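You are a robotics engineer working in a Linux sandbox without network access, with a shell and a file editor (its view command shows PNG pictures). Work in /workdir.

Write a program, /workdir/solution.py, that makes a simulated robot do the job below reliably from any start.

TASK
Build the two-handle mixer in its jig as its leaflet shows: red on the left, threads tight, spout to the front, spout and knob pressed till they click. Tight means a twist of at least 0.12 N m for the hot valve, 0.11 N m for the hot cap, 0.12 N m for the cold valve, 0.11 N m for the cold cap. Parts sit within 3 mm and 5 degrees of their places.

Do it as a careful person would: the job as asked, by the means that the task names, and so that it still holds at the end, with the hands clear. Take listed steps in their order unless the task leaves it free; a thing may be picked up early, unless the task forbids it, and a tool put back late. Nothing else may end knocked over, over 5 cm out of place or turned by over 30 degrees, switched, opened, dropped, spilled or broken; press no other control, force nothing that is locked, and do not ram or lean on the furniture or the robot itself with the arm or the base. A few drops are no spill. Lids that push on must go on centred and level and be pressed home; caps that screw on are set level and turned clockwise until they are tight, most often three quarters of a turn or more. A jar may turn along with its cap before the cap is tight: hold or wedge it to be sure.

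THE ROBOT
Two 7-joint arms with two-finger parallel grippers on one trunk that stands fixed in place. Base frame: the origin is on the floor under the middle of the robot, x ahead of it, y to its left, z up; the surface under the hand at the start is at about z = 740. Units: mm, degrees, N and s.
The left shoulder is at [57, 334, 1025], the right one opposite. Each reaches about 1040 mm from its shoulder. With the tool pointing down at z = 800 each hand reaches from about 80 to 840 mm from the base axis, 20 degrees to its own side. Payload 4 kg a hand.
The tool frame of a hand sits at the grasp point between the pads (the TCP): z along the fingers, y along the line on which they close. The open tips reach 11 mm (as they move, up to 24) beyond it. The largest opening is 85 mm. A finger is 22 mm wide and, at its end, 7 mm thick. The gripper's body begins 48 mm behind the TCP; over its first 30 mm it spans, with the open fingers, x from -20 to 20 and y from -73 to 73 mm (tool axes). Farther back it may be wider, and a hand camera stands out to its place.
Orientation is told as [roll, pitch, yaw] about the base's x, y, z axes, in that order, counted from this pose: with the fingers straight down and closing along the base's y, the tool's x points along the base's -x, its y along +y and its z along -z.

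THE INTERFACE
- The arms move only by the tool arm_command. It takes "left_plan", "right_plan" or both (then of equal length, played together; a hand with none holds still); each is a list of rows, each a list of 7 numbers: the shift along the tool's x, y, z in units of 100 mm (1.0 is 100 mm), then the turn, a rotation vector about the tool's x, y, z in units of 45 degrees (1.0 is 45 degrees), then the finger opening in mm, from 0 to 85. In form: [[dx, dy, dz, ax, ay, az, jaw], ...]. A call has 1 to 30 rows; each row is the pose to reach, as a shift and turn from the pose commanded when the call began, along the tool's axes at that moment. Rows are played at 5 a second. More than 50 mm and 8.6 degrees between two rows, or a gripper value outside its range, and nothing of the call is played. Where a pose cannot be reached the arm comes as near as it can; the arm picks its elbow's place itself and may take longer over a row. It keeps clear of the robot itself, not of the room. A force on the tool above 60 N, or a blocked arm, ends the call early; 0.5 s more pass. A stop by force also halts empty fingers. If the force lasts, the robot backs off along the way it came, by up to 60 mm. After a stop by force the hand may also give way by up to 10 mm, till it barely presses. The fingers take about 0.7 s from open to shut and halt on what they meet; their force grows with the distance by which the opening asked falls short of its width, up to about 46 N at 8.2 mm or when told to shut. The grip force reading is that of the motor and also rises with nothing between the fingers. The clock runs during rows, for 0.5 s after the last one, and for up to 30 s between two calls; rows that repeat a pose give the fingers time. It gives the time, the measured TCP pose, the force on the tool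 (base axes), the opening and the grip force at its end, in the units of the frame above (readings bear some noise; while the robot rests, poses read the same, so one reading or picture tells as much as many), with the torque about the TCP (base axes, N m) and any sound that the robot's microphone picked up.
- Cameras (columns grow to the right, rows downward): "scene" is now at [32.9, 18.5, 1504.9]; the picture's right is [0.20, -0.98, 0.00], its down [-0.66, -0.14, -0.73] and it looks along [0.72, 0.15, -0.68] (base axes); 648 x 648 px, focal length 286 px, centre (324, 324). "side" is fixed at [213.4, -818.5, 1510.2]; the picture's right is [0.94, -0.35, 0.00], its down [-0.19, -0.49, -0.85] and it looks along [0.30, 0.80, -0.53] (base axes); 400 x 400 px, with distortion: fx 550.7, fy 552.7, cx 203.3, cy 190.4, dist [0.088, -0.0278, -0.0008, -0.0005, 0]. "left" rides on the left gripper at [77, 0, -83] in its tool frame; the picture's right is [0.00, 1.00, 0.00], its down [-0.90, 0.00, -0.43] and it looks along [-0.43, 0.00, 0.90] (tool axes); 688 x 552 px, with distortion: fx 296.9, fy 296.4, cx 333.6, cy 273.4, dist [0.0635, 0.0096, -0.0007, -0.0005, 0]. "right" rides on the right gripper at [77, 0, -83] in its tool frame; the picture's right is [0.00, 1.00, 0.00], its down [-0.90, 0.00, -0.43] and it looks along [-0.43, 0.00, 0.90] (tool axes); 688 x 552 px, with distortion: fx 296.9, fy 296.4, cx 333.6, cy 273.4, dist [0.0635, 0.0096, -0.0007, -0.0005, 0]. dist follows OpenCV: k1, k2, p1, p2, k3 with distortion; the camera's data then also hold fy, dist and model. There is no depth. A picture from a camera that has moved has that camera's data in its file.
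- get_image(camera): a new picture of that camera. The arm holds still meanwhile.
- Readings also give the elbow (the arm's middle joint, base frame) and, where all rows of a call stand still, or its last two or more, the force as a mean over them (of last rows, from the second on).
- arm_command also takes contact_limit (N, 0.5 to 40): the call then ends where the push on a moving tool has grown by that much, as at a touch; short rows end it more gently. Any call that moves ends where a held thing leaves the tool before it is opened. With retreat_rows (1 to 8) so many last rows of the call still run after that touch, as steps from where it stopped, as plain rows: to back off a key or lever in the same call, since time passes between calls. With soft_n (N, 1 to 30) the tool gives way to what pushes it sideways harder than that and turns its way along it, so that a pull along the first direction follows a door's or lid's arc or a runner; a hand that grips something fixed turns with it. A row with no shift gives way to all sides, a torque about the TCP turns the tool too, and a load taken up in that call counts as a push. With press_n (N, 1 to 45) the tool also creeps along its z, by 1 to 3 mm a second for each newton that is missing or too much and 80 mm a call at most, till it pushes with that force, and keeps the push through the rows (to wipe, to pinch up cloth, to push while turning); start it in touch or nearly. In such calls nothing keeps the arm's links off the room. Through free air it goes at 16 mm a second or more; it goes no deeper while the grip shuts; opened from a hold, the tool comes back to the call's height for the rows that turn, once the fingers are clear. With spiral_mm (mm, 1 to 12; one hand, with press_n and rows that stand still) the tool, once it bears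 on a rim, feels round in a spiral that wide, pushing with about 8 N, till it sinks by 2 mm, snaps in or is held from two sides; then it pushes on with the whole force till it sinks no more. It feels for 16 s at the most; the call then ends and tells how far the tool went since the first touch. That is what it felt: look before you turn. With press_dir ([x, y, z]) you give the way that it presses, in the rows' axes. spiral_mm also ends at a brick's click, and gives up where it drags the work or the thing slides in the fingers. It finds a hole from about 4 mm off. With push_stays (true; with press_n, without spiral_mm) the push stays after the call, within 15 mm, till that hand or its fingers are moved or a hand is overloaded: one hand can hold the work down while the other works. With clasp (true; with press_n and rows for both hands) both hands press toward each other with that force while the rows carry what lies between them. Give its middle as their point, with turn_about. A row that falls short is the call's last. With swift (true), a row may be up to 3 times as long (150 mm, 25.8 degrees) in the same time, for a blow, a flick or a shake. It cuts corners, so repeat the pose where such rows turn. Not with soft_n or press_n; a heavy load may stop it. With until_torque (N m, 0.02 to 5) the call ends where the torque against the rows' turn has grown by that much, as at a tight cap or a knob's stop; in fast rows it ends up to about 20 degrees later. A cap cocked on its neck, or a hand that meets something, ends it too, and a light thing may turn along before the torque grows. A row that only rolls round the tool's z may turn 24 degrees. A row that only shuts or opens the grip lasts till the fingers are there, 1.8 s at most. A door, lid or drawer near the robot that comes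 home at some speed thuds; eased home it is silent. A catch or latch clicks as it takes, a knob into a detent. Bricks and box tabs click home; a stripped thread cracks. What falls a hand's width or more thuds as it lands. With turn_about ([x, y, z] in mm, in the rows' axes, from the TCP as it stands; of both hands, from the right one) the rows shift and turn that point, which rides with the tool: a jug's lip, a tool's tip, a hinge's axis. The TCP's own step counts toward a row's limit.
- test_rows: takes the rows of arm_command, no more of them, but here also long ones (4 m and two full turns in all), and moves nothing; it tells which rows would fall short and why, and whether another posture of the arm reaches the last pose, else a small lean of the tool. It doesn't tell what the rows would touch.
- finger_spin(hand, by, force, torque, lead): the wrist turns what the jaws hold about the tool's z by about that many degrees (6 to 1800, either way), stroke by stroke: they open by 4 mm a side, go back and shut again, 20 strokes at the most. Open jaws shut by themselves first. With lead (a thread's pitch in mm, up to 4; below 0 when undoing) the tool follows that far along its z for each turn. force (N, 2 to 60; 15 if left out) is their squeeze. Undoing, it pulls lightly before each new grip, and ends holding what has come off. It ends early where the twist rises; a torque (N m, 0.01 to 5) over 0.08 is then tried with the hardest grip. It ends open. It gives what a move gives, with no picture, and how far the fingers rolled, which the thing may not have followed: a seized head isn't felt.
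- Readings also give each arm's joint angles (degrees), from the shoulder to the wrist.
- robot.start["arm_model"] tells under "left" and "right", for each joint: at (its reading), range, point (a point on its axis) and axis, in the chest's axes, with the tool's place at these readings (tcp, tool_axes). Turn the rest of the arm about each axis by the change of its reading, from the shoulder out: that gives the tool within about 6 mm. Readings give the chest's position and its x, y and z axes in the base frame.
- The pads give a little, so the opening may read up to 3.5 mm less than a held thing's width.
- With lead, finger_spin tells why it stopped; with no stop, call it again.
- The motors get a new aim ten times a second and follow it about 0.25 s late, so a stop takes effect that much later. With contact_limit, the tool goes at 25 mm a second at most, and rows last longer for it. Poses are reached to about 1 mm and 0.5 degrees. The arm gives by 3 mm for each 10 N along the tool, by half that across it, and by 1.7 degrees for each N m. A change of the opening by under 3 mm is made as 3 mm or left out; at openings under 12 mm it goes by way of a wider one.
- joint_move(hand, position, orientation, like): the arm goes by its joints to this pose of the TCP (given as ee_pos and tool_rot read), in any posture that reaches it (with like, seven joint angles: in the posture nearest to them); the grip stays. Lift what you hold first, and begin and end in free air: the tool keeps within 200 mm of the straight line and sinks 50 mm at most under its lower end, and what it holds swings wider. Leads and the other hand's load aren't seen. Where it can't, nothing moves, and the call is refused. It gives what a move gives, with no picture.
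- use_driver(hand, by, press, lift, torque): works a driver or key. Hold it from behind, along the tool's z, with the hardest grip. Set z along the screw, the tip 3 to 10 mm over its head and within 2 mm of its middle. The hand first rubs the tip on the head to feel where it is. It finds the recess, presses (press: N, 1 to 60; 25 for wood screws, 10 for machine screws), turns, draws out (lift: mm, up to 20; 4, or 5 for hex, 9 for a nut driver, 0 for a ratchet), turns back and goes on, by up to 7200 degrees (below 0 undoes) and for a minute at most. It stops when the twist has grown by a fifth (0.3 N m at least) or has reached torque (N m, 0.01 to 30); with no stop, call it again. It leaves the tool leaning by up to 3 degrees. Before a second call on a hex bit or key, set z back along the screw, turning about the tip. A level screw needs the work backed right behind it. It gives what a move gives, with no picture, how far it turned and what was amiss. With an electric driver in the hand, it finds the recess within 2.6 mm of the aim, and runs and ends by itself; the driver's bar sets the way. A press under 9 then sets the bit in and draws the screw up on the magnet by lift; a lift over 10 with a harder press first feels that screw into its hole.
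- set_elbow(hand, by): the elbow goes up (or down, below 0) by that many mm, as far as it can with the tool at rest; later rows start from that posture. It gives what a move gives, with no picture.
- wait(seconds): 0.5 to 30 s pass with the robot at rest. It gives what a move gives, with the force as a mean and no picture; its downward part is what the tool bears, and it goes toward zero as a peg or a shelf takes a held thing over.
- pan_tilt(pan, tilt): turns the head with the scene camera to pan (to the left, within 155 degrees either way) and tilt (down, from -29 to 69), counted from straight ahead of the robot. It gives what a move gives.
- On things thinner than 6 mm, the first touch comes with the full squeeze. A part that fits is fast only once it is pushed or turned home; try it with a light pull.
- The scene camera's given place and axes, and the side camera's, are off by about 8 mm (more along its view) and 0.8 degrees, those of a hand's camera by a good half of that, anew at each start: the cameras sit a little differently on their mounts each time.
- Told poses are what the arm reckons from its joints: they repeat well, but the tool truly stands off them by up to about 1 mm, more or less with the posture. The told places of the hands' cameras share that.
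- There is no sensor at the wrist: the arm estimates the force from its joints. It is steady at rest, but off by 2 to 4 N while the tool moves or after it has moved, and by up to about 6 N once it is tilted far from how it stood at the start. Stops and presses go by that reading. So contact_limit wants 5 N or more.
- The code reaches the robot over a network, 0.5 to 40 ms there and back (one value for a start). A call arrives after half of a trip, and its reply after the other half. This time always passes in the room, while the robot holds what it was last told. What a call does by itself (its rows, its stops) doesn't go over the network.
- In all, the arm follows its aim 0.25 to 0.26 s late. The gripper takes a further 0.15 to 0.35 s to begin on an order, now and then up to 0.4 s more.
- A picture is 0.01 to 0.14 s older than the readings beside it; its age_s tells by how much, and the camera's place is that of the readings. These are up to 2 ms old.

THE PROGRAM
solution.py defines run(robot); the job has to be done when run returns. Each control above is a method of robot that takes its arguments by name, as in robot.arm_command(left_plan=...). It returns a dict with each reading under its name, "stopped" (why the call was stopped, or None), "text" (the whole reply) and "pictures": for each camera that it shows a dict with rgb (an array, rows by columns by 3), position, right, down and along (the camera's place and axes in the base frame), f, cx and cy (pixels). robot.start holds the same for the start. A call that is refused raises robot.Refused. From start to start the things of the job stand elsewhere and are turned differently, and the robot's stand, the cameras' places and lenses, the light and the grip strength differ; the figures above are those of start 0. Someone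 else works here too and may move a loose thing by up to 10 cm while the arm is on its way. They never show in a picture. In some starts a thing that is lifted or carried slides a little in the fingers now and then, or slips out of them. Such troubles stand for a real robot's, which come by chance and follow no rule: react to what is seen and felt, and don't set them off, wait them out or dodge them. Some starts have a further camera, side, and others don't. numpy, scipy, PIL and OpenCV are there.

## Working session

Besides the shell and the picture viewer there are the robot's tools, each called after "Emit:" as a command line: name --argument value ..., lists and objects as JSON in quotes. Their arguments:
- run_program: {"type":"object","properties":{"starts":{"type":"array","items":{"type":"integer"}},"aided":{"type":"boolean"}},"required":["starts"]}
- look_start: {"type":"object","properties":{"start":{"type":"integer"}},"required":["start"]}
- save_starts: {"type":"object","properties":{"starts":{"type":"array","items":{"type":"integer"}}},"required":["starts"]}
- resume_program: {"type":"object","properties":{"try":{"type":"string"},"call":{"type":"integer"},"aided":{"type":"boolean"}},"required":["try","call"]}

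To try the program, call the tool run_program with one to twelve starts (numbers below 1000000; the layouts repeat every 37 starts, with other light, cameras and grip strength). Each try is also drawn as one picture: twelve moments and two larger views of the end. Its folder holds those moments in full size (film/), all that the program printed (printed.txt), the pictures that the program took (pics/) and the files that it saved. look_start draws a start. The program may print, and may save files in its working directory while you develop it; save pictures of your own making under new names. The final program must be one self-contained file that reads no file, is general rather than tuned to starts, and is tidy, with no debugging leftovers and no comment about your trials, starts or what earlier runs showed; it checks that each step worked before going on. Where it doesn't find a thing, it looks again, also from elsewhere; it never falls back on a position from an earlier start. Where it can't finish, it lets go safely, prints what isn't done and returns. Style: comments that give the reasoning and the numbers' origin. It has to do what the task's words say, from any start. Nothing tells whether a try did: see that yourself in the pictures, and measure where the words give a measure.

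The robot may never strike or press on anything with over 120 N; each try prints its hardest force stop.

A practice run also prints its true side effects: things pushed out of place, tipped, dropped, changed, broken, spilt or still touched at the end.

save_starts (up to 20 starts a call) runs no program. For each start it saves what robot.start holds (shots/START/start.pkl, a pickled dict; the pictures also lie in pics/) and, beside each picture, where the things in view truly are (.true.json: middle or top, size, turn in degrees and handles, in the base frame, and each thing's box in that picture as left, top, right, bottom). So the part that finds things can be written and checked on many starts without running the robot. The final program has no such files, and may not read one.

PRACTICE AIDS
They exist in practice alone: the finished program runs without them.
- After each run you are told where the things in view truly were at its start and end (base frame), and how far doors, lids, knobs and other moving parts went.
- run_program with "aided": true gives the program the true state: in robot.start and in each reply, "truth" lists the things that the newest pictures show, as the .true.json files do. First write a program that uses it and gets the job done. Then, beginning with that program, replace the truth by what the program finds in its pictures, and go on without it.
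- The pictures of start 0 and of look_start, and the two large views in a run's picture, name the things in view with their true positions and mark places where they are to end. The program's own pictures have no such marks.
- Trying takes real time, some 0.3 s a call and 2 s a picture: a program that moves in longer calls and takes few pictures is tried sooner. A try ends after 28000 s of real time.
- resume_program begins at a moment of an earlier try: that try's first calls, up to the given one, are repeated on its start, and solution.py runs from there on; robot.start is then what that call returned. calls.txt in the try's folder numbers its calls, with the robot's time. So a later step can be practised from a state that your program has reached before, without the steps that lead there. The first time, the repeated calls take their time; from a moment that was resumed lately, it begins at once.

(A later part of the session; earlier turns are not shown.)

```bash
cd /workdir && ls && wc -l src/*.py zdev.py && cat mk.sh && cat zdev.py
```

```text
bench.py
crop.py
dev.py
dry.py
e1.py
e2.py
ed.py
ex1.py
ex2.py
ex3.py
ex4.py
lg.sh
lib0.py
meas.py
mk.sh
p1.py
p2.py
p3.py
pics
replay.py
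runs
sh.sh
shots
solution.py
src
stage.py
start0
t1.py
t10.py
t11.py
t12.py
t13.py
t14.py
t15.py
t16.py
t17.py
t18.py
t19.py
t2.py
t20.py
t21.py
t22.py
t23.py
t24.py
t25.py
t26.py
t27.py
t28.py
t29.py
t2g.py
t3.py
t30.py
t31.py
t32.py
t33.py
t34.py
t35.py
t36.py
t37.py
t38.py
t39.py
t4.py
t40.py
t41.py
t42.py
t43.py
t44.py
t45.py
t46.py
t47.py
t48.py
t49.py
t5.py
t50.py
t51.py
t52.py
t53.py
t54.py
t55.py
t56.py
t57.py
t58.py
t59.py
t6.py
t60.py
t61.py
t62.py
t7.py
t8.py
t9.py
tools_truth.py
tp.py
v
zdev.py
   341 src/a_base.py
   327 src/b_vision.py
   246 src/c_arm.py
   231 src/d_scene.py
   243 src/e_search.py
   254 src/f_plan.py
   154 src/g_steps.py
   632 src/h_job.py
    67 zdev.py
  2495 total
#!/bin/bash
cat src/[a-h]_*.py zdev.py > solution.py
if [ -n "$1" ]; then echo "_RESUME=('/workdir/runs/$1/tape.pkl',$2)" >> solution.py; fi
python -c "import ast;ast.parse(open('solution.py').read())"


# ---- development harness (not part of the final file) ----
import pickle as _pk, time as _tm, traceback as _tb, resource as _rs
np.set_printoptions(precision=1, suppress=True, linewidth=200, legacy='1.25')
_run, _print = run, print
def _unpack(fn,upto):
    T=[]; f=open(fn,'rb')
    while len(T)<upto: T.append(_pk.load(f))
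    return T
def _decoded(r): return dict(r,pictures={c:dict(p,rgb=cv2.imdecode(p['rgb'],1)) for c,p in r['pictures'].items()})
class _Proxy:
    def __init__(s, robot, tape=None):
        s._r=robot; s.Refused=robot.Refused; s.log=open('log.txt','w'); s.f=open('tape.pkl','wb'); s.n=0; s.old=tape or []
        s.start=_decoded(s.old[0][2]) if s.old else robot.start
        s.record('start',{},s.start); s.t0=_tm.process_time(); s.now=0; s.w0=_tm.time()
    def record(s,name,kw,r):
        pics={c:dict(p,rgb=cv2.imencode('.png',np.ascontiguousarray(p['rgb']),[cv2.IMWRITE_PNG_COMPRESSION,1])[1]) for c,p in (r.get('pictures') or {}).items()}
        _pk.dump((name,kw,dict(r,pictures=pics)),s.f); s.f.flush(); s.n+=1
    def __getattr__(s, name):
        def call(**kw):
            while s.n<len(s.old) and s.old[s.n][0]=='dev': s.record('dev',s.old[s.n][1],_decoded(s.old[s.n][2]))
            n=s.n
            if n<len(s.old):
                if s.old[n][0]!=name: raise SystemExit(f'tape differs at {n}: {name} / {s.old[n][0]}')
                r=_decoded(s.old[n][2])
            else:
                if s.now>_BUDGET: raise SystemExit('budget')
                r=getattr(s._r,name)(**kw)
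            s.now=r.get('time_s',s.now)
            s.record(name,kw,r)
            h=kw.get('hand') or kw.get('camera') or ('left' if 'left_plan' in kw else 'right')
            if h in ('left','right') and h+'_ee_pos' in r:
                notes=[l[:110] for l in r['text'].split('\n') if not l.startswith(('left_','right_','time_s','chest','head pan','stops so')) and 'joints allow' not in l]
                rows=kw.get(h+'_plan',[]); o={k:v for k,v in kw.items() if not k.endswith('_plan') and k not in('hand','camera','press_dir')}
                s.log.write(f"{n} t{r['time_s']} w{_tm.time()-s.w0:.0f} {h[0].upper()} {name[:5]}{len(rows) or ''} {o or ''} {r[h+'_ee_pos']} {r[h+'_tool_rot']} F{r[h+'_ft_force']} T{r[h+'_torque'][2]} g{r[h+'_finger_gap']} q{[round(q) for q in r[h+'_joint angles']]} e{[round(q) for q in r[h+'_elbow']]} {notes or ''}\n".replace(', ',','))
                if _SPY and 'truth' in r and n>=len(s.old) and rows and 885<r[h+'_ee_pos'][2]<900 and rows[-1][6] in (0,34) and 23<r[h+'_finger_gap']<35.5 and not 25<r[h+'_finger_gap']<33.3:
                    p=s._r.get_image(camera=h); s.record('dev',{'camera':h},p)
                    s.log.write(f"## {[(t['name'][:6],t['centre'][1:],t['yaw']) for t in p['truth'] if t['name'] in ('cross handle','hot valve','cold valve','hot cap','cold cap') and abs(t['centre'][1]-r[h+'_ee_pos'][1])<30]}\n")
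            else: s.log.write(f'{n} {name} {r["text"][:300]!r}\n')
            s.log.flush(); return r
        return call
_RESUME=None; _BUDGET=3500; _SPY=False; _DROPS=0.25; _SEED=2
_rng=np.random.default_rng(0); _dropped=set(); _travel=travel
def travel(arm,scene,goal,load=None):
    if not(load and _DROPS and load.kind+str(len(scene.mounted)) not in _dropped): return _travel(arm,scene,goal,load)
    _dropped.add(load.kind+str(len(scene.mounted)))
    if _rng.random()>_DROPS*{"rod":3.5,"spout":3,"knob":2}.get(load.kind,1): return _travel(arm,scene,goal,load)
    def sweep(poses):
        del arm.sweep
        k=int(_rng.integers(1,len(poses)+1)); arm.sweep(poses[:k]); where=arm.pose[:3,3]
        arm.jaw=min(arm.gap+16,85); arm.sweep((poses[k:]+poses[-1:]*3)[:3]); arm.grip(arm.jaw); arm.call('wait',seconds=1.0); arm.grip(0)
        print('DROP',load.kind,k,len(poses),apply(inv(scene.work),where))
        raise Trouble('the part slipped out of the fingers')
    arm.sweep=sweep
    try: _travel(arm,scene,goal,load)
    finally: arm.__dict__.pop('sweep',None)
def run(robot):
    global print,_rng
    P=_Proxy(robot,_unpack(_RESUME[0],_RESUME[1]+1) if _RESUME else None)
    _rng=np.random.default_rng(int(abs(P.start['left_ee_pos'][0])*10)+_SEED)
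    def print(*a,**k):
        P.log.write('# '+' '.join(map(str,a))+'\n'); P.log.flush(); lines.append(' '.join(map(str,a)))
    lines=[]
    try: _run(P)
    except BaseException: print(_tb.format_exc())
    _print(lines[-1][-300:] if lines else '', f'| cpu {_tm.process_time()-P.t0:.0f}s {_rs.getrusage(0).ru_maxrss//1024}MB')
```

```bash
cd /workdir && cat src/h_job.py
```

```text
# ------------------------------------------------------------------------------------------
# The job.
# ------------------------------------------------------------------------------------------
ATTEMPTS = 12
# Where the hands look for parts, in the work frame: the first five cover the board.
LOOKOUTS = [(-90, 250), (90, 250), (-110, 0), (-90, -250), (90, -250),
            (55, 45), (55, -45), (150, 0), (-260, 150), (-260, -150),
            (-100, 450), (-100, -450), (100, 450), (100, -450)]
TWIST = 0.35  # N m: the torque reading wanders by up to 0.3 while the wrist turns


class Job:
    def __init__(self, robot):
        self.readings = dict(robot.start)
        self.arms = [Arm(robot, self.readings, name) for name in ("left", "right")]
        self.scene = None
        self.busy = None      # the arm that isn't parked
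        self.load = None      # what it holds, in the tool's frame
        self.origin = None    # the tool's pose and the grip with which that was taken
        self.last_seen = {}   # where each kind of part went missing
        self.trying = []      # the poses at which the present attempt has looked, taken and put
        self.turned = {}      # how far each threaded part has been turned
        self.fast = set()     # the parts that are tight or have clicked
        self.done = []

    # Getting about.
    def go(self, arm, tool):
        if self.busy is not arm:
            self.park()
        self.busy = arm
        travel(arm, self.scene, tool, self.load)

    def park(self):
        """The arm's posture depends on the way it came: its elbow drifts outward over time, and a
        hand that has leant far may come back with its wrist bent the wrong way round."""
        arm, self.busy = self.busy, None
        if not arm:
            return
        try:
            travel(arm, self.scene, arm.parking)
            if arm.reading("elbow")[2] > 1400 and not arm.contorted:
                return
        except Trouble:  # a move by the joints may sink 50 mm, so it begins over everything
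            arm.play(arm.way(arm.aim, arm.within_reach(raised(arm.aim, HIGHEST_WAY - arm.aim[2, 3]))))
        print("unwind", arm.name)  # DEV
        arm.unwind()

    def look_at(self, point, distance, count, arms=None, subject=None):
        views = []
        stops = viewpoints(arms or self.arms, self.scene, point, distance, count, subject)
        for arm, tool in sorted(stops, key=lambda stop: stop[0].roll(stop[1])):
            if self.busy is not arm:
                self.park()
            arm.jaw = OPEN
            self.go(arm, tool)
            self.trying.append(tool)
            views.append(arm.look())
        return views

    def look_closely(self, thing, arms=None):
        return self.look_at(thing.centre, 45 + thing.shape.radius, 2, arms, thing)

    # Finding things.
    def survey(self):
        """Find the board with the head, then calibrate each hand's camera on it and look for
        the parts."""
        for arm in self.arms:
            arm.move(arm.parking)
            arm.rest_posture = arm.reading("joint angles")
        for pan, nod in ((0, 42), (20, 36), (-20, 36), (0, 55)):
            self.arms[0].call("pan_tilt", pan=pan, tilt=nod)
            work = find_board(View(self.arms[0].call("get_image", camera="scene")["pictures"]["scene"]))
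            if work is None:
                continue
            self.scene = scene = Scene(work)
            views = []
            for arm in self.arms:
                own = self.look_at(apply(scene.work, PORT_TOP * Z), 130, 5, [arm])
                for x, y in LOOKOUTS[:5]:
                    if (y + 1) * arm.side > 0:
                        own += self.look_at(apply(scene.work, (x, y, 0)), 200, 2, [arm])
                fit = calibrate(arm, scene, own)
                print("calibrated", arm.name, round(fit, 2), scene.work[:3, 3])  # DEV
                if fit < 0.45:  # a true fit gives 0.55 or more
                    break
                views += own
            else:
                search(self.missing(), scene, views)
                print("missing", self.missing())  # DEV
                return
            self.park()
        raise Trouble("the board wasn't found")

    def missing(self):
        kinds = [step.kind for step in STEPS if step.name not in self.scene.mounted]
        for thing in self.scene.loose:
            kinds.remove(thing.kind)
        return kinds

    def lose(self, part, point):
        self.scene.loose = [thing for thing in self.scene.loose if thing.tag is not part.tag]
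        self.last_seen[part.kind] = point

    def find(self, step):
        """The part for the step. One that isn't known is sought where it was last, then all over."""
        scene, views = self.scene, []
        last = self.last_seen.get(step.kind, scene.work[:3, 3]) * [1, 1, 0] + scene.work[2, 3] * Z
        places = sorted(apply(scene.work, np.c_[LOOKOUTS, np.zeros(len(LOOKOUTS))]),
                        key=lambda place: np.linalg.norm(place - last))
        for place, count in [(last, 3)] + [(place, 2) for place in places]:
            if step.kind not in self.missing():
                break
            # A ring stands in for whatever may lie there, to get views past the body.
            views = views[-5:] + self.look_at(place, 190, count, None, Thing("ring", shifted(*place)))
            for thing in list(scene.loose):
                near = views_of(thing.sample, views, scene.things(thing), 3)
                if len(near) > 1 and likeness(refine(thing, near), near, scene.things()) < LIKELY / 2:
                    self.lose(thing, thing.centre)
            self.seek_on_seat(step, views)
            if step.name in scene.mounted:
                return None
            search(self.missing(), scene, views)
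        parts = [thing for thing in scene.loose if thing.kind == step.kind]
        if not parts:
            scene.mirages = []
            raise Lost(f"the {step.name} wasn't found")
        seat = apply(scene.work, (step.x, step.y, step.home))
        return min(parts, key=lambda part: np.linalg.norm((part.centre - seat)[:2]))

    def seated(self, step):
        """The step's mounted part, in the base frame."""
        return self.scene.placed(self.scene.mounted[step.name])[0]

    def on_seat(self, step, views, heights):
        """The step's part fitted over its seat from these heights above home, how far above home
        it is, and its likeness."""
        scene, others = self.scene, self.scene.things()
        others += [self.load.at(self.busy.pose @ self.load.pose)] if self.load else []
        part = self.seated(step) if step.name in scene.mounted else Thing(step.kind, None)
        leans = [np.eye(4)]
        if step.kind in ("rod", "knob"):
            leans += [turned_about(ROD_PIVOT, apply(turned(Z, side), X), ROD_LEAN)
                      for side in range(0, 360, 45)]
        poses = [scene.work @ lean @ shifted(step.x, step.y, step.home + height) @ spin
                 for lean in leans for height in heights
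                 for spin in spins(step.kind, PERIOD.get(step.kind, 0))]
        play = 0.5 if step.kind in ("rod", "knob", "spout") else 0.1
        rise = 0.3 if step.kind == "rod" else 2
        part = best_fit(part, poses, views, others, spread=(play, play, rise, 2 * play, 2 * play, 5))
        return part, part.pose[2, 3] - scene.work[2, 3] - step.home, likeness(part, views, others)

    def seek_on_seat(self, step, views):
        """A part that was let go over its seat may have got there, or be stuck on the way."""
        seat = Thing(step.kind, self.scene.work @ shifted(step.x, step.y, step.home))
        views = views_of(seat.sample[seat.sample[:, 2] > seat.centre[2]], views, [], 3)
        if len(views) > 1:
            part, height, score = self.on_seat(step, views, np.arange(0, step.entry - step.home + 3, 3))
            if score > 1.2 * LIKELY and height < step.proud + 2:
                self.mount(step, part)
            elif score > 1.2 * LIKELY:
                self.scene.loose.append(part)

    def mount(self, step, part):
        """Note the part as sitting on its seat. Only rod, knob and spout have play to lean."""
        seen = inv(self.scene.work) @ part.pose
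        height = step.home + step.proud * (step.name not in self.fast)
        pose = shifted(step.x, step.y, height) @ turned(Z, heading(seen[:3, 0]))
        if step.kind in ("rod", "knob"):
            top = apply(seen, part.shape.high[2] * Z)
            lean = turned_about(ROD_PIVOT, rotation_vector(swing(Z, top - ROD_PIVOT)))
            pose = lean @ pose
            if step.kind == "knob":
                self.scene.mounted["rod"].pose = lean @ shifted(step.x, step.y, ROD_FOOT)
        elif step.kind == "spout":
            pose = raised(seen, height - seen[2, 3])
        self.scene.mounted[step.name] = part.at(pose)

    def measure(self, step, views=None):
        """Refit a mounted part, from near by if the views leave a doubt. Returns how far above
        home it is."""
        for views in (views, None):
            views = views or self.look_closely(self.seated(step))
            track(self.scene, views)
            part, height, score = self.on_seat(step, views, {0, step.proud})
            print("measure", step.name, round(height, 1), round(score, 2), "off", apply(inv(self.scene.work), part.centre)[:2] - (step.x, step.y), "yaw", round(heading(part.pose[:3, 0]), 1), self.scene.work[:2, 3])  # DEV
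            if score > 0.7 * LIKELY and height < step.proud + 2.5:
                self.mount(step, part)
                return height
        del self.scene.mounted[step.name]
        self.lose(part, part.centre)
        raise Trouble(f"the {step.name} isn't on its seat")

    # Carrying.
    def bring(self, step, part):
        """Take the part to its seat, or to where it can be taken better."""
        scene = self.scene
        plan, _ = plan_step(self.arms, scene, part, step, self.arms)
        views = self.look_closely(part, plan and [plan.arm])
        self.last_seen.setdefault(part.kind, part.centre)
        part = relocate(part, scene, views)
        if not part:
            raise Trouble(f"the {step.name} isn't where it was")
        # The arm that has looked shares its errors with the pictures, so it has the first turn.
        for arm in sorted(self.arms, key=lambda arm: arm is not self.busy):
            plan, direct = plan_step(self.arms, scene, part, step, [arm])
            if plan:
                break
        else:
            scene.loose.remove(part)
            scene.mirages.append(part)
            raise Trouble(f"the hands can't get at the {step.name}")
        print("plan", step.name, direct, arm.name, round(plan.cost, 1), part.centre, round(tilt(part.pose)), "lean", round(angle((plan.take @ plan.grasp)[:3, 2], -Z)), round(angle((plan.put @ plan.grasp)[:3, 2], -Z)))  # DEV
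        goal = self.pick(part, plan, views)
        if direct:
            self.come_forward(arm)
            self.insert(step, plan, goal)
        else:
            self.set_down(arm, plan.put @ plan.grasp, plan.grip)

    def reach_in(self, arm, tool):
        """The last of the way to a grasp. A touch just short of it is the table under the tips."""
        self.trying.append(tool)
        arm.move(backed_off(tool, 22))
        short = arm.feel(tool)
        if short > 3.5:
            raise Trouble("something is in the fingers' way")
        if short > 1.2:
            arm.move(backed_off(arm.aim, 1))

    @staticmethod
    def grasp(arm, grip, name, jaw=0):
        arm.grip(jaw)
        if not grip.narrow - 3.5 < arm.gap < grip.wide + 2:  # the pads give by up to 3.5 mm
            raise Trouble(f"the {name} isn't between the fingers")

    def let_go(self, arm, grip):
        """Open well clear of the part, as far as its neighbours allow, and back away."""
        points = self.scene.obstacles()

        def roomy(boxes):
            return floor_clearance(self.scene, arm.pose, boxes) > 2 and all(
                hand_clearance(backed_off(arm.pose, back), boxes[:4], points) > 5
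                for back in (0, 15, 30, APPROACH))

        openings = [grip.wide + more for more in (24, 18, 13) if roomy(hand_boxes(grip.wide + more))]
        arm.grip(max(openings + [grip.wide + grip.play]))
        arm.move(backed_off(arm.aim, APPROACH), 15)

    def pick(self, part, plan, views):
        """Take the part and lift it. Returns the pose that the plan is to give it."""
        scene, arm, grip = self.scene, plan.arm, plan.grip
        arm.jaw = grip.wide + grip.play
        self.go(arm, backed_off(plan.take @ plan.grasp, APPROACH))
        view, others = arm.look(), scene.things(part)
        seen = settled(refine(part, views + [view], others, (2, 2, 2, 2, 2, 2), (3, 2, 1.5)), scene)
        fit = agreement(refine(seen, [view], others, (0.3,) * 6, (3, 2)), [view], others)
        print("  before", round(fit, 2), seen.centre - part.centre)  # DEV
        self.lose(part, part.centre)
        if fit < 0.12:  # bare board gives about 0.05
            raise Trouble(f"the {part.kind} has been moved")
        tool = seen.pose @ inv(part.pose) @ plan.take @ plan.grasp
        self.reach_in(arm, tool)
        self.grasp(arm, grip, part.kind)
        x, _, z = (inv(arm.pose) @ tool)[:3, 3]
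        held = inv(plan.take @ plan.grasp) @ part.pose
        if grip is HANDLE_GRIP:  # its arms centre it on the pads
            x = 0
        if grip is VALVE_GRIP:  # the pads turn the hexagon to their liking
            held = inv(plan.grasp) @ turned(Z, 30 if arm.gap < 24 else 0)
        self.load, self.origin = Thing(part.kind, shifted(x, 0, z) @ held), (tool, grip)
        out = way_out(scene, seen)
        if out[2] < LIFT - 1:
            arm.feel(arm.within_reach(shifted(*out) @ arm.aim))
        arm.move(arm.within_reach(raised(arm.aim, LIFT)), 12)
        return plan.put @ plan.grasp @ held

    def come_forward(self, arm):
        """The hands can hardly get at the strip behind the jig, so a part from the back of the
        board is carried round beside the jig and not over that strip."""
        x, y, _ = apply(inv(self.scene.work) @ arm.aim, self.load.centre)
        shift = self.scene.work[:3, :3] @ (-x, np.copysign(max(180 - abs(y), 0), y), 0)
        via = shifted(*shift) @ arm.aim
        if x > 70 and arm.effort(via) < np.inf and room_gauge(arm, self.scene, self.load)(via) > 10:
            self.go(arm, via)

    def sight_load(self, arm, view):
        """Refit the held part. Between the pads it can only slide down and swing."""
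        part, others = self.load.at(arm.pose @ self.load.pose), self.scene.things()
        closing = arm.pose[:3, 1]
        axes = turned(Z, heading(closing) - 90)
        poses = [turned_about(arm.pose[:3, 3], closing, swung) @ raised(part.pose, -slid)
                 for slid in (0, 3, 6) for swung in (0, -3, 3)]
        spread = (0.1, 0.1, 1, 0.1, 1, 0.5 if part.kind == "spout" else 0.01)
< truncated lines 296-324 >
... CAMERA_DOWN)
        arm.move(arm.within_reach(shifted(*aside * np.sign(aside[2])) @ arm.aim))
        rod, _, score = self.on_seat(ROD, [arm.look()], [0])
        print("  rod", round(score, 2), apply(inv(self.scene.work) @ rod.pose, 95 * Z), "was", apply(self.scene.mounted["rod"].pose, 95 * Z))  # DEV
        if score > 0.7 * LIKELY:
            self.mount(ROD, rod)
        return apply(self.seated(ROD).pose, rod.shape.high[2] * Z)

    def insert(self, step, plan, goal):
        """Lower the held part onto its seat, let go, and look that it is there. The knob can't
        feel for its place, since it would drag the rod along; it is aimed anew instead."""
        scene, arm, knob = self.scene, plan.arm, step.kind == "knob"
        goal, as_taken = inv(scene.work) @ goal, self.load.pose
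        depth = step.entry - goal[2, 3]
        near = np.clip(depth - 13, 3.5, 16)  # a part that is 13 mm on slides the rest by itself
        for _ in range(3 if knob else 2):
            self.go(arm, raised(scene.work @ goal, depth + HOVER) @ inv(self.load.pose))
            view = arm.look()
            track(scene, [view], [self.sight_load(arm, view)])
            seat = scene.work @ goal
            if knob:
                seat = shifted(*(self.sight_rod(arm) - seat[:3, 3])[:2]) @ seat
            tool = seat @ inv(self.load.pose)
            arm.move(raised(tool, depth + 6))
            # The picture may err about a slide in the fingers, so the hand has to get as low as
            # it would without one.
            slid = max((tool @ as_taken)[2, 3] - seat[2, 3], 0)
            if self.lower(arm, raised(tool, -slid), near, not knob):
                break
            arm.move(raised(arm.aim, tool[2, 3] + depth + HOVER - arm.aim[2, 3]), 12)
        else:
            raise Trouble(f"the {step.name} won't go in")
        part, self.load = self.load, None
        self.mount(step, part.at(scene.work @ shifted(step.x, step.y, step.home)
                                 @ turned(Z, heading(goal[:3, 0]))))
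        self.let_go(arm, plan.grip)
        self.measure(step, None if step.kind in ("rod", "spout") else [arm.look()])

    def set_down(self, arm, tool, grip):
        self.go(arm, raised(tool, LIFT))
        self.lower(arm, tool, 7)
        part, self.load = self.load, None
        self.last_seen[part.kind] = apply(arm.pose, part.centre)
        self.let_go(arm, grip)

    def recover(self):
        """Leave the hand empty and in free air. A part that it still holds goes back to where it
        was taken or, failing that, straight down."""
        arm = self.busy
        if self.load and arm.gap > 2.5:
            with suppress(Trouble):
                arm.move(arm.within_reach(raised(arm.aim, 20)), 10)
                return self.set_down(arm, *self.origin)
        if self.load and arm.gap > 2.5:
            with suppress(Trouble):
                arm.feel(raised(arm.aim, TABLE_TOP - arm.aim[2, 3]))
        if self.load:
            self.last_seen[self.load.kind], self.load = arm.pose[:3, 3], None
        if arm:
            with suppress(Trouble):
                arm.grip(max(arm.jaw, arm.gap + 14))
                arm.move(arm.within_reach(backed_off(arm.aim, APPROACH)), 10)
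            if arm.contorted:
                with suppress(Trouble):
                    self.park()

    # Making parts fast.
    def screw(self, step):
        """Turn the part clockwise, stroke by stroke, till the thread's end stops it."""
        scene, grip = self.scene, GRIPS[step.kind][0]
        part = scene.mounted[step.name]
        hexagon = grip is VALVE_GRIP
        home = shifted(step.x, step.y, step.home) @ turned(Z, heading(part.pose[:3, 0]))
        arm, grasp, stroke = plan_turning(
            self.arms, scene, part.at(scene.work @ home), grip,
            range(30, 360, 60) if hexagon else range(0, 360, 20), 60 if hexagon else 10, 300)
        print("screw", step.name, arm.name, stroke, round(angle(grasp[:3, 2], -Z)))  # DEV
        opening, length = grip.wide + grip.play, 360 * step.proud / step.pitch
        total, stops = self.turned.get(step.name, 0), []
        most = max(total, length) + 360

        def tool(turn, total):
            height = max(1 - total / length, 0) * step.proud
            return raised(scene.work @ home, height) @ turned(Z, -turn) @ grasp

        def between(start, end):
            return np.linspace(start, end, int(abs(end - start) / ROW_TURN) + 2)[1:]

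        def twist(start, end, **options):
            """Returns how far into the stroke the hand got, and whether the torque stopped it."""
            stopped = arm.play([tool(turn, total + turn) for turn in between(start, end)], **options)
            if stopped and "torque" not in stopped:
                raise Trouble(f"the {arm.name} arm stopped: {stopped}")
            across = (inv(scene.work @ home) @ arm.pose @ inv(grasp))[:3, 0]
            print("  stroke", round(total + wrap(-heading(across) - stroke / 2) + stroke / 2), "stopped" if stopped else "", arm.gap)  # DEV
            return wrap(-heading(across) - stroke / 2) + stroke / 2, bool(stopped)

        def valve_stroke():
            """A tight valve's corners pry the fingers apart, which takes 0.22 N m or more: a
            squeeze of 20 N on 11 mm. Near the thread's end the hand goes in short bits, lest the
            pads jump a corner."""
            self.grasp(arm, grip, step.name, grip.narrow - 5)
            width, made, stopped, free_run = arm.gap, 0, False, length - 20 - total
            while made < stroke - 3 and arm.gap < width + 1:
                width = min(width, arm.gap)
                if made < free_run - 10 and not stopped:
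                    made, stopped = twist(made, min(free_run, stroke), until_torque=TWIST)
                else:
                    made, stopped = twist(made, min(made + 10, stroke))
            return made, arm.gap >= width + 1

        def cap_stroke():
            """The joints' friction may end a turn too, but not three times in a row."""
            self.grasp(arm, grip, step.name)
            made = 0
            while made < stroke - 5:
                made, stopped = twist(made, stroke, until_torque=TWIST)
                stops.extend([total + made] * stopped)
                if len(stops) > 2 and stops[-1] - stops[-3] < 70:
                    return made, True
            return made, False

        def next_stroke(made):
            arm.grip(opening)
            arm.follow([tool(turn, total) for turn in between(made, 0)])

        arm.jaw = opening
        self.go(arm, backed_off(tool(0, total), APPROACH))
        track(scene, [arm.look()])
        self.reach_in(arm, tool(0, total))
        while True:
            made, tight = valve_stroke() if hexagon else cap_stroke()
            total = self.turned[step.name] = total + made
            if tight or total > most:
                break
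            next_stroke(made)
        if tight and not hexagon:
            # A stopped hand swings back a little and may undo the cap or the valve under it, so
            # the last turn runs its course. The pads slip at about 0.3 N m: well over what is
            # asked, and too little to harm a thread.
            next_stroke(made)
            self.grasp(arm, grip, step.name)
            twist(0, 30)
        arm.grip(opening)
        arm.move(backed_off(arm.aim, APPROACH), 15)
        # If the stop didn't come where the thread ends, the part's height has to tell.
        if not (tight and abs(total - length) < 120) and self.measure(step) > 1.2:
            raise Trouble(f"the {step.name} isn't tight")
        self.fast.add(step.name)
        self.mount(step, self.seated(step))

    def click(self, step, arm):
        """Press harder and harder till the click is heard. Small steps of force let pads that
        begin to slip go only a few millimetres."""
        at_rest, point = arm.push, apply(arm.pose, tip_reach(arm.gap) * Z)
        for force in range(12, 46, 3):
            stopped = arm.press(force, point)
            sunk = point[2] - apply(arm.pose, tip_reach(arm.gap) * Z)[2]
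            print("  press", force, arm.reading("ft_force"), apply(arm.pose, tip_reach(arm.gap) * Z) - point, self.readings.get("clicked"))  # DEV
            if self.readings["clicked"]:
                self.fast.add(step.name)
            if self.readings["clicked"] or stopped or sunk > 5:
                break
        arm.ease(at_rest)

    def press_knob(self, step):
        """The knob clicks only while it is straight on the rod, and a push on its top cocks it
        unless the pushing face is level. So the pads hold it; they pass on 23 to 31 N. If that
        is too little, the flat of the shut fingers takes over."""
        self.hold_knob(step)
        if step.name not in self.fast:
            arm, tool = plan_knob_press(self.arms, self.scene, self.seated(step))
            arm.jaw = 0
            self.go(arm, raised(tool, 25))
            arm.move(raised(tool, 8))
            arm.feel(raised(tool, -3))
            self.click(step, arm)
            arm.move(raised(arm.aim, LIFT), 15)
            self.measure(step)

    def hold_knob(self, step):
        """Take the knob, stand the rod upright by it, and press it if it hasn't clicked yet."""
        knob = self.seated(step)
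        upright = turned_about(apply(self.scene.work, ROD_PIVOT),
                               rotation_vector(swing(knob.pose[:3, 2], Z)))
        plan = plan_move(self.arms, self.scene, knob,
                         Berths(spun(upright @ knob.pose, range(0, 360, 10)), 0, 1))
        if not plan:
            return
        arm, grip, tool = plan.arm, plan.grip, plan.take @ plan.grasp
        print("hold knob", arm.name, round(plan.cost, 1), round(tilt(knob.pose), 1), "lean", round(angle(tool[:3, 2], -Z)))  # DEV
        arm.jaw = grip.wide + grip.play
        self.go(arm, backed_off(tool, APPROACH))
        self.reach_in(arm, tool)
        self.grasp(arm, grip, step.name)
        arm.move(upright @ tool, 2)
        self.mount(step, knob.at(upright @ knob.pose))
        if step.name not in self.fast:
            self.click(step, arm)
        self.let_go(arm, grip)
        self.measure(step)

    def stand_up_rod(self, step):
        for _ in range(3):
            if tilt(self.seated(step).pose) > ROD_LEAN / 2:
                self.hold_knob(step)

    def press_spout(self, step):
        """Held from above at the start of its bend, the spout follows the hand's turn and is
        pressed along its axis. It is turned to the front first: once home it is stiff."""
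        scene, spout, grip = self.scene, self.seated(step), SPOUT_TOP_GRIP
        height = step.home + step.proud * (step.name not in self.fast)
        front = scene.work @ shifted(step.x, step.y, height) @ turned(Z, 180)
        off = self.swivel(step)
        arm, grasp = plan_spout_press(self.arms, scene, spout, (front, front @ turned(Z, off)))
        print("spout", arm.name, round(off), round(angle(grasp[:3, 2], -Z)))  # DEV
        arm.jaw = grip.wide + grip.play
        tool = front @ turned(Z, off) @ grasp
        self.go(arm, backed_off(tool, APPROACH))
        self.reach_in(arm, tool)
        self.grasp(arm, grip, step.name)
        arm.follow([front @ turned(Z, turn) @ grasp
                    for turn in np.linspace(off, 0, int(abs(off) / 5) + 2)[1:]])
        self.mount(step, spout.at(front))
        if step.name not in self.fast:
            self.click(step, arm)
        self.let_go(arm, grip)
        self.measure(step)

    def swivel(self, step):
        """How far the mounted part is turned from pointing to the front."""
        return wrap(heading(self.scene.mounted[step.name].pose[:3, 0]) - 180, PERIOD[step.kind])

    def check_square(self, step):
        """A handle may turn a little as it settles; once seated it turns only with its valve, so
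        one that is askew has to come off again."""
        if abs(self.swivel(step)) > 3.5:
            self.measure(step)
        if abs(self.swivel(step)) > 4.5:
            self.scene.loose.append(self.seated(step))
            del self.scene.mounted[step.name]
            raise Trouble(f"the {step.name} is askew")

    def install(self, step):
        self.readings["clicked"], searches = False, 0
        self.scene.mirages, self.scene.tried = [], []
        for attempt in range(ATTEMPTS):
            self.trying = []
            try:
                part = step.name not in self.scene.mounted and self.find(step)
                if part:
                    self.bring(step, part)
                if step.name not in self.scene.mounted:
                    continue
                if step.pitch:
                    self.screw(step)
                if step.kind == "handle" and attempt < 3:
                    self.check_square(step)
                if step.clicks and step.name not in self.fast:
                    (self.press_knob if step.kind == "knob" else self.press_spout)(step)
                    if step.name not in self.fast:
                        raise Trouble(f"the {step.name} didn't click")
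                if step.kind == "knob":
                    self.stand_up_rod(step)
                if step.kind == "spout" and abs(self.swivel(step)) > 3:
                    self.press_spout(step)
                    raise Trouble("the spout didn't point to the front")
                self.last_seen.pop(step.kind, None)
                self.done.append(step.name)
                return
            except Trouble as trouble:
                print(f"{step.name}: {trouble}")
                self.scene.tried += self.trying
                self.recover()
                searches += isinstance(trouble, Lost)
                if searches == 2:
                    break
        raise Trouble(f"gave up on the {step.name}")

    def inspect(self):
        """A last look at all that shows of the mixer; the valves are under their shrouds."""
        views = self.look_at(apply(self.scene.work, 110 * Z), 130, 4)
        for step in STEPS[2:]:
            try:
                self.measure(step, views)
                if step.kind == "knob":  # the spout's click may have toppled the rod
                    self.stand_up_rod(step)
            except Trouble as trouble:
                print(f"{step.name}: {trouble}")
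                self.recover()
            if step.name not in self.scene.mounted:
                self.done.remove(step.name)


def run(robot):
    job = Job(robot)
    try:
        job.survey()
        for step in STEPS:
            job.install(step)
        job.inspect()
    except Exception as trouble:  # whatever it is, the hands are to let go
        print(__import__("traceback").format_exc())  # DEV
        print(f"Stopped: {trouble}.")
        job.recover()
    with suppress(Trouble):
        job.park()
    left = [step.name for step in STEPS if step.name not in job.done]
    print(f"Not done: {', '.join(left)}." if left else "The mixer is built.")
```

```bash
cd /workdir && sed -n 292,328p src/h_job.py && cat src/c_arm.py
```

```text
        axes = turned(Z, heading(closing) - 90)
        poses = [turned_about(arm.pose[:3, 3], closing, swung) @ raised(part.pose, -slid)
                 for slid in (0, 3, 6) for swung in (0, -3, 3)]
        spread = (0.1, 0.1, 1, 0.1, 1, 0.5 if part.kind == "spout" else 0.01)
        fits = [best_fit(part, starts, [view], others, 2, spread=spread, axes=axes)
                for starts in ([part.pose], poses)]
        scores = [agreement(fit, [view], others) for fit in fits]
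        slid = int(scores[1] > 1.15 * scores[0])  # one picture tells little along its line of sight
        print("  in hand", np.array(scores) * 100, slid, apply(inv(axes), fits[slid].pose[:3, 3] - part.pose[:3, 3]), rotation_vector(inv(axes) @ fits[slid].pose @ inv(part.pose) @ axes))  # DEV
        if scores[slid] > 0.4:  # a poorer fit errs more than the grasp does
            part = fits[slid]
            self.load = part.at(inv(arm.pose) @ part.pose)
        return part

    def lower(self, arm, tool, near, may_search=True):
        """Feel down to this pose or a little beyond, and round the rim if that is in the way.
        Returns whether the tool ends near the pose."""
        self.trying.append(tool)
        at_rest = arm.push
        short = arm.feel(raised(tool, -2)) - 2
        print("  lower", round(short, 1))  # DEV
        if short > near and may_search:
            arm.spiral()
            arm.ease(at_rest)
            short = arm.feel(raised(arm.aim, tool[2, 3] - 2 - arm.aim[2, 3])) - 2
            print("  spiral", round(short, 1), arm.pose[:3, 3] - tool[:3, 3])  # DEV
        arm.ease(at_rest)
        return short <= near

    def sight_rod(self, arm):
        """The rod's tip as it stands now: it may topple in its guide at any time. The knob in the
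        hand would hide it, so the camera steps aside."""
        aside = arm.aim[:3, :3] @ (25 * CAMERA_DOWN)
        arm.move(arm.within_reach(shifted(*aside * np.sign(aside[2])) @ arm.aim))
        rod, _, score = self.on_seat(ROD, [arm.look()], [0])
        print("  rod", round(score, 2), apply(inv(self.scene.work) @ rod.pose, 95 * Z), "was", apply(self.scene.mounted["rod"].pose, 95 * Z))  # DEV
        if score > 0.7 * LIKELY:


# ------------------------------------------------------------------------------------------
# The arms.
# ------------------------------------------------------------------------------------------
FINGERS_DOWN = np.diag([-1.0, 1.0, -1.0, 1.0])
ROW_SHIFT, ROW_TURN, ROWS = 40.0, 8.0, 30  # a little inside the stated limits
OPEN = 85.0
FOLDED = 330.0  # from shoulder to wrist; any nearer, elbow and wrist come to their ends
LOWEST_ELBOW = 1030.0  # three rows may lower it by 150 mm, and it meets the table at 810
TOUCH = 8.0  # N: twice the error of the force reading on a moving tool


class Trouble(Exception):
    """A step went otherwise than planned; it may be tried again."""


class Lost(Trouble):
    """A part was sought everywhere in vain."""


def tool_pose(position, camera_side, lean=(0.0, 0.0, 0.0)):
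    """The fingers down and the camera towards a heading, then leant by a rotation vector."""
    return shifted(*position) @ turned(lean) @ turned(Z, camera_side + 180) @ FINGERS_DOWN


def side_and_lean(tool):
    lean = swing(-Z, tool[:3, 2])
    return heading(lean[:3, :3].T @ tool[:3, 0]), rotation_vector(lean)


def backed_off(tool, distance):
    return tool @ shifted(z=-distance)


def raised(pose, height):
    return shifted(z=height) @ pose


class Arm:
    def __init__(self, robot, readings, name):
        self.robot, self.readings, self.name = robot, readings, name
        self.side = 1 if name == "left" else -1
        model = readings["arm_model"][name]
        shoulder, elbow, wrist = np.array(model["point"])[[1, 3, 5]]
        self.shoulder = shoulder + readings["chest position"]
        self.upper_arm, self.forearm, self.hand = np.linalg.norm(
            [elbow - shoulder, wrist - elbow, model["tcp"] - wrist], axis=1)
        self.stretch = self.upper_arm + self.forearm - 14  # a straight elbow stalls the arm
        self.mount, self.mount_doubt = np.eye(4), 6.0  # the camera's error, till it is known
        self.aim, self.jaw = self.pose, OPEN  # what the arm was told last; rows count from there
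        self.at_work = False  # from a grip till the next move away
        self.rest_posture = None

    def call(self, control, **arguments):
        try:
            reply = getattr(self.robot, control)(**arguments)
        except self.robot.Refused as refusal:
            raise Trouble(f"a call was refused: {refusal}") from None
        self.readings.update(reply)
        if any(line.startswith("heard") and ("snap" in line or "click" in line)
               for line in reply["text"].splitlines()):
            self.readings["clicked"] = True
        return reply

    def reading(self, name):
        return np.array(self.readings[f"{self.name}_{name}"], float)

    @property
    def gap(self):
        return float(self.reading("finger_gap"))

    @property
    def pose(self):
        roll, pitch, yaw = self.reading("tool_rot")
        return (shifted(*self.reading("ee_pos")) @ turned(Z, yaw) @ turned(Y, pitch)
                @ turned(X, roll) @ FINGERS_DOWN)

    def look(self):
        return View(self.call("get_image", camera=self.name)["pictures"][self.name], self)

    # What the arm can reach.
    def span(self, tool):
        """From the shoulder to the wrist."""
        return tool[:3, 3] - self.hand * tool[:3, 2] - self.shoulder

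    def roll(self, tool):
        """About the last joint's angle: 0 with the camera on the side away from the shoulder."""
        return wrap(side_and_lean(tool)[0] - heading(self.span(tool)))

    def effort(self, tool):
        """0 for an easy pose, about 1 close to a limit, infinite beyond."""
        span, fingers = self.span(tool), tool[:3, 2]
        length, lean = np.linalg.norm(span), angle(fingers, -Z)
        if not FOLDED < length < self.stretch or lean > 92 or span[0] < 120:
            return np.inf
        out = span / length
        along = (self.upper_arm ** 2 - self.forearm ** 2 + length ** 2) / (2 * length)

        def elbow(side):
            return along * out + np.sqrt(self.upper_arm ** 2 - along ** 2) * unit(side - side @ out * out)

        # The arm tends to swing its elbow to the side opposite to where the fingers point, and
        # can't raise it from there unless the wrist is bent well backward.
        swung = elbow(-fingers)
        backward = angle(span - swung, out) - angle(fingers, out)
        sag = -swung[2] if backward < 25 else -np.inf
        near = 1 + np.array([(length - self.stretch) / 40, (sag - 15) / 100,
                             (angle(span - elbow(Z), fingers) - 110) / 20,  # joint 6 ends at 117
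                             (abs(self.roll(tool)) - 155 + lean / 3) / 60])  # joint 7 at 175
        return np.inf if near.max() > 1 else float((np.maximum(near, 0) ** 2).sum())

    def within_reach(self, tool):
        """The pose, moved level to or from the shoulder as far as the arm's length asks."""
        span = self.span(tool)
        level = span * [1, 1, 0]
        length = np.clip(np.linalg.norm(span), FOLDED, self.stretch)
        return shifted(*unit(level) * np.sqrt(max(length ** 2 - span[2] ** 2, 0)) - level) @ tool

    def way(self, start, goal, step=ROW_SHIFT):
        """Poses from start to goal, the wrist rolling the way round that its last joint can."""
        (side, lean), (goal_side, goal_lean) = side_and_lean(start), side_and_lean(goal)
        twist = wrap(goal_side - side)
        roll = self.roll(start)
        if abs(roll) > 150:  # which end of its range the joint is at, only the reading tells
            roll = -self.side * self.reading("joint angles")[6]
        roll += twist + wrap(heading(self.span(start)) - heading(self.span(goal)))
        if abs(roll - self.roll(goal)) > 180 and abs(twist) > 10:
            twist -= 360 * np.sign(roll - self.roll(goal))
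        shift = goal[:3, 3] - start[:3, 3]
        count = int(max(np.linalg.norm(shift) / step,
                        (abs(twist) + np.linalg.norm(goal_lean - lean)) / ROW_TURN)) + 1
        return [tool_pose(start[:3, 3] + t * shift, side + t * twist, lean + t * (goal_lean - lean))
                for t in np.arange(1, count + 1) / count]

    # Moves.
    def play(self, poses, **options):
        """Go through the poses. Returns why the arm stopped early, or None."""
        if np.linalg.norm(rotation_vector(inv(self.aim) @ poses[0])) > ROW_TURN + 0.3:
            poses = [*self.way(self.aim, poses[0]), *poses[1:]]
        for first in range(0, len(poses), ROWS):
            steps = [inv(self.aim) @ pose for pose in poses[first:first + ROWS]]
            rows = [[*(step[:3, 3] / 100).tolist(), *(rotation_vector(step) / 45).tolist(),
                     float(self.jaw)] for step in steps]
            reply = self.call("arm_command", **{f"{self.name}_plan": rows}, **options)
            stopped = reply["stopped"] or ("out of reach" if "out of reach" in reply["text"] else None)
            self.note_aim(self.aim @ steps[-1], stopped or "press_n" in options)
            if "left the tool" in (stopped or ""):
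                raise Trouble("the part slipped out of the fingers")
            if stopped:
                return stopped
        return None

    def note_aim(self, told, changed):
        """The tool ends at random within about 1 mm of its aim, so the readings correct the
        reckoned aim only little by little, unless the call has changed it. They don't while
        the fingers are at work: a fixed part draws the tool off an aim that stays as it was."""
        off = inv(told) @ self.pose
        shift, turn = off[:3, 3], rotation_vector(off)
        astray = np.linalg.norm(shift) > 2.5 or np.linalg.norm(turn) > 1.5
        share = 1 if changed else 0 if self.at_work else 1 if astray else 0.25
        self.aim = told @ shifted(*share * shift) @ turned(turn, share)

    def follow(self, poses):
        stopped = self.play(poses)
        if stopped:
            raise Trouble(f"the {self.name} arm stopped: {stopped}")

    def move(self, goal, step=ROW_SHIFT):
        self.at_work = False
        self.follow(self.way(self.aim, goal, step))

    def sweep(self, poses):
        """Go through poses in free air. A hand that leans far draws the elbow down to the table,
        so it goes a few rows at a time and the elbow is raised in between."""
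        poses = [self.aim] + [self.within_reach(pose) for pose in poses]
        poses = [pose for leg in itertools.pairwise(poses) for pose in self.way(*leg, ROW_SHIFT + 5)]
        for leaning, run in itertools.groupby(poses, lambda pose: angle(pose[:3, 2], -Z) > 50):
            for rows in itertools.batched(run, 3 if leaning else ROWS):
                self.follow(rows)
                if self.reading("elbow")[2] < LOWEST_ELBOW:
                    self.call("set_elbow", hand=self.name, by=120)

    @property
    def parking(self):
        return tool_pose((340, 430 * self.side, 990), 0)

    @property
    def contorted(self):
        """Whether the wrist is bent backward or the forearm is turned over."""
        forearm, wrist = self.reading("joint angles")[4:6]
        return wrist < 0 or abs(forearm) > 100

    def unwind(self):
        """Go to the parking place by the joints, into the posture that the arm first had there."""
        self.call("joint_move", hand=self.name, position=self.parking[:3, 3].tolist(),
                  orientation=[0, 0, 180], like=self.rest_posture.tolist())
        self.aim = self.pose

    def feel(self, goal):
        """Go slowly towards the goal till something is touched. Returns how far short it ends.
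        The force reading may end the move in free air, so a touch has to repeat."""
        direction = unit(goal[:3, 3] - self.aim[:3, 3])
        for _ in range(6):
            before = self.pose[:3, 3]
            stopped = self.play(self.way(self.aim, goal, 10), contact_limit=TOUCH)
            if not stopped or direction @ (self.pose[:3, 3] - before) < 1.0:
                break
        return direction @ (goal[:3, 3] - self.pose[:3, 3])

    def grip(self, jaw):
        self.jaw, self.at_work = min(jaw, OPEN), True
        self.play([self.aim])

    @property
    def push(self):
        return self.reading("ft_force")[2]

    @property
    def bending(self):
        """How far the tool gives way, upward and outward, for each newton that it pushes down
        with (as read off the told poses under load)."""
        return 0.55 * Z + 0.17 * unit(self.span(self.aim) * [1, 1, 0])

    @property
    def downward(self):
        return (self.aim[:3, :3].T @ -Z).tolist()

    def press(self, force, point):
        """Push straight down with this force for a moment. The rows keep the fingertips over the
        point while the arm bends, so that they don't drag the part sideways."""
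        tips = apply(self.pose, tip_reach(self.gap) * Z)
        back = (point - tips - (force - self.push) * self.bending) * [1, 1, 0]
        rows = [shifted(*back * (1 - 0.7 ** k) / (1 - 0.7 ** 6)) @ self.aim for k in range(1, 7)]
        return self.play(rows, press_n=force, press_dir=self.downward)

    def spiral(self):
        self.play([self.aim] * 6, press_n=12, press_dir=self.downward, spiral_mm=4)

    def ease(self, at_rest):
        """Take the push off, lest the arm spring forward when the fingers open. at_rest: the
        push that was read in free air."""
        for _ in range(3):
            if self.push - at_rest > 4:
                self.move(shifted(*(self.push - at_rest) * self.bending) @ self.aim, 5)
                self.aim = self.pose
```

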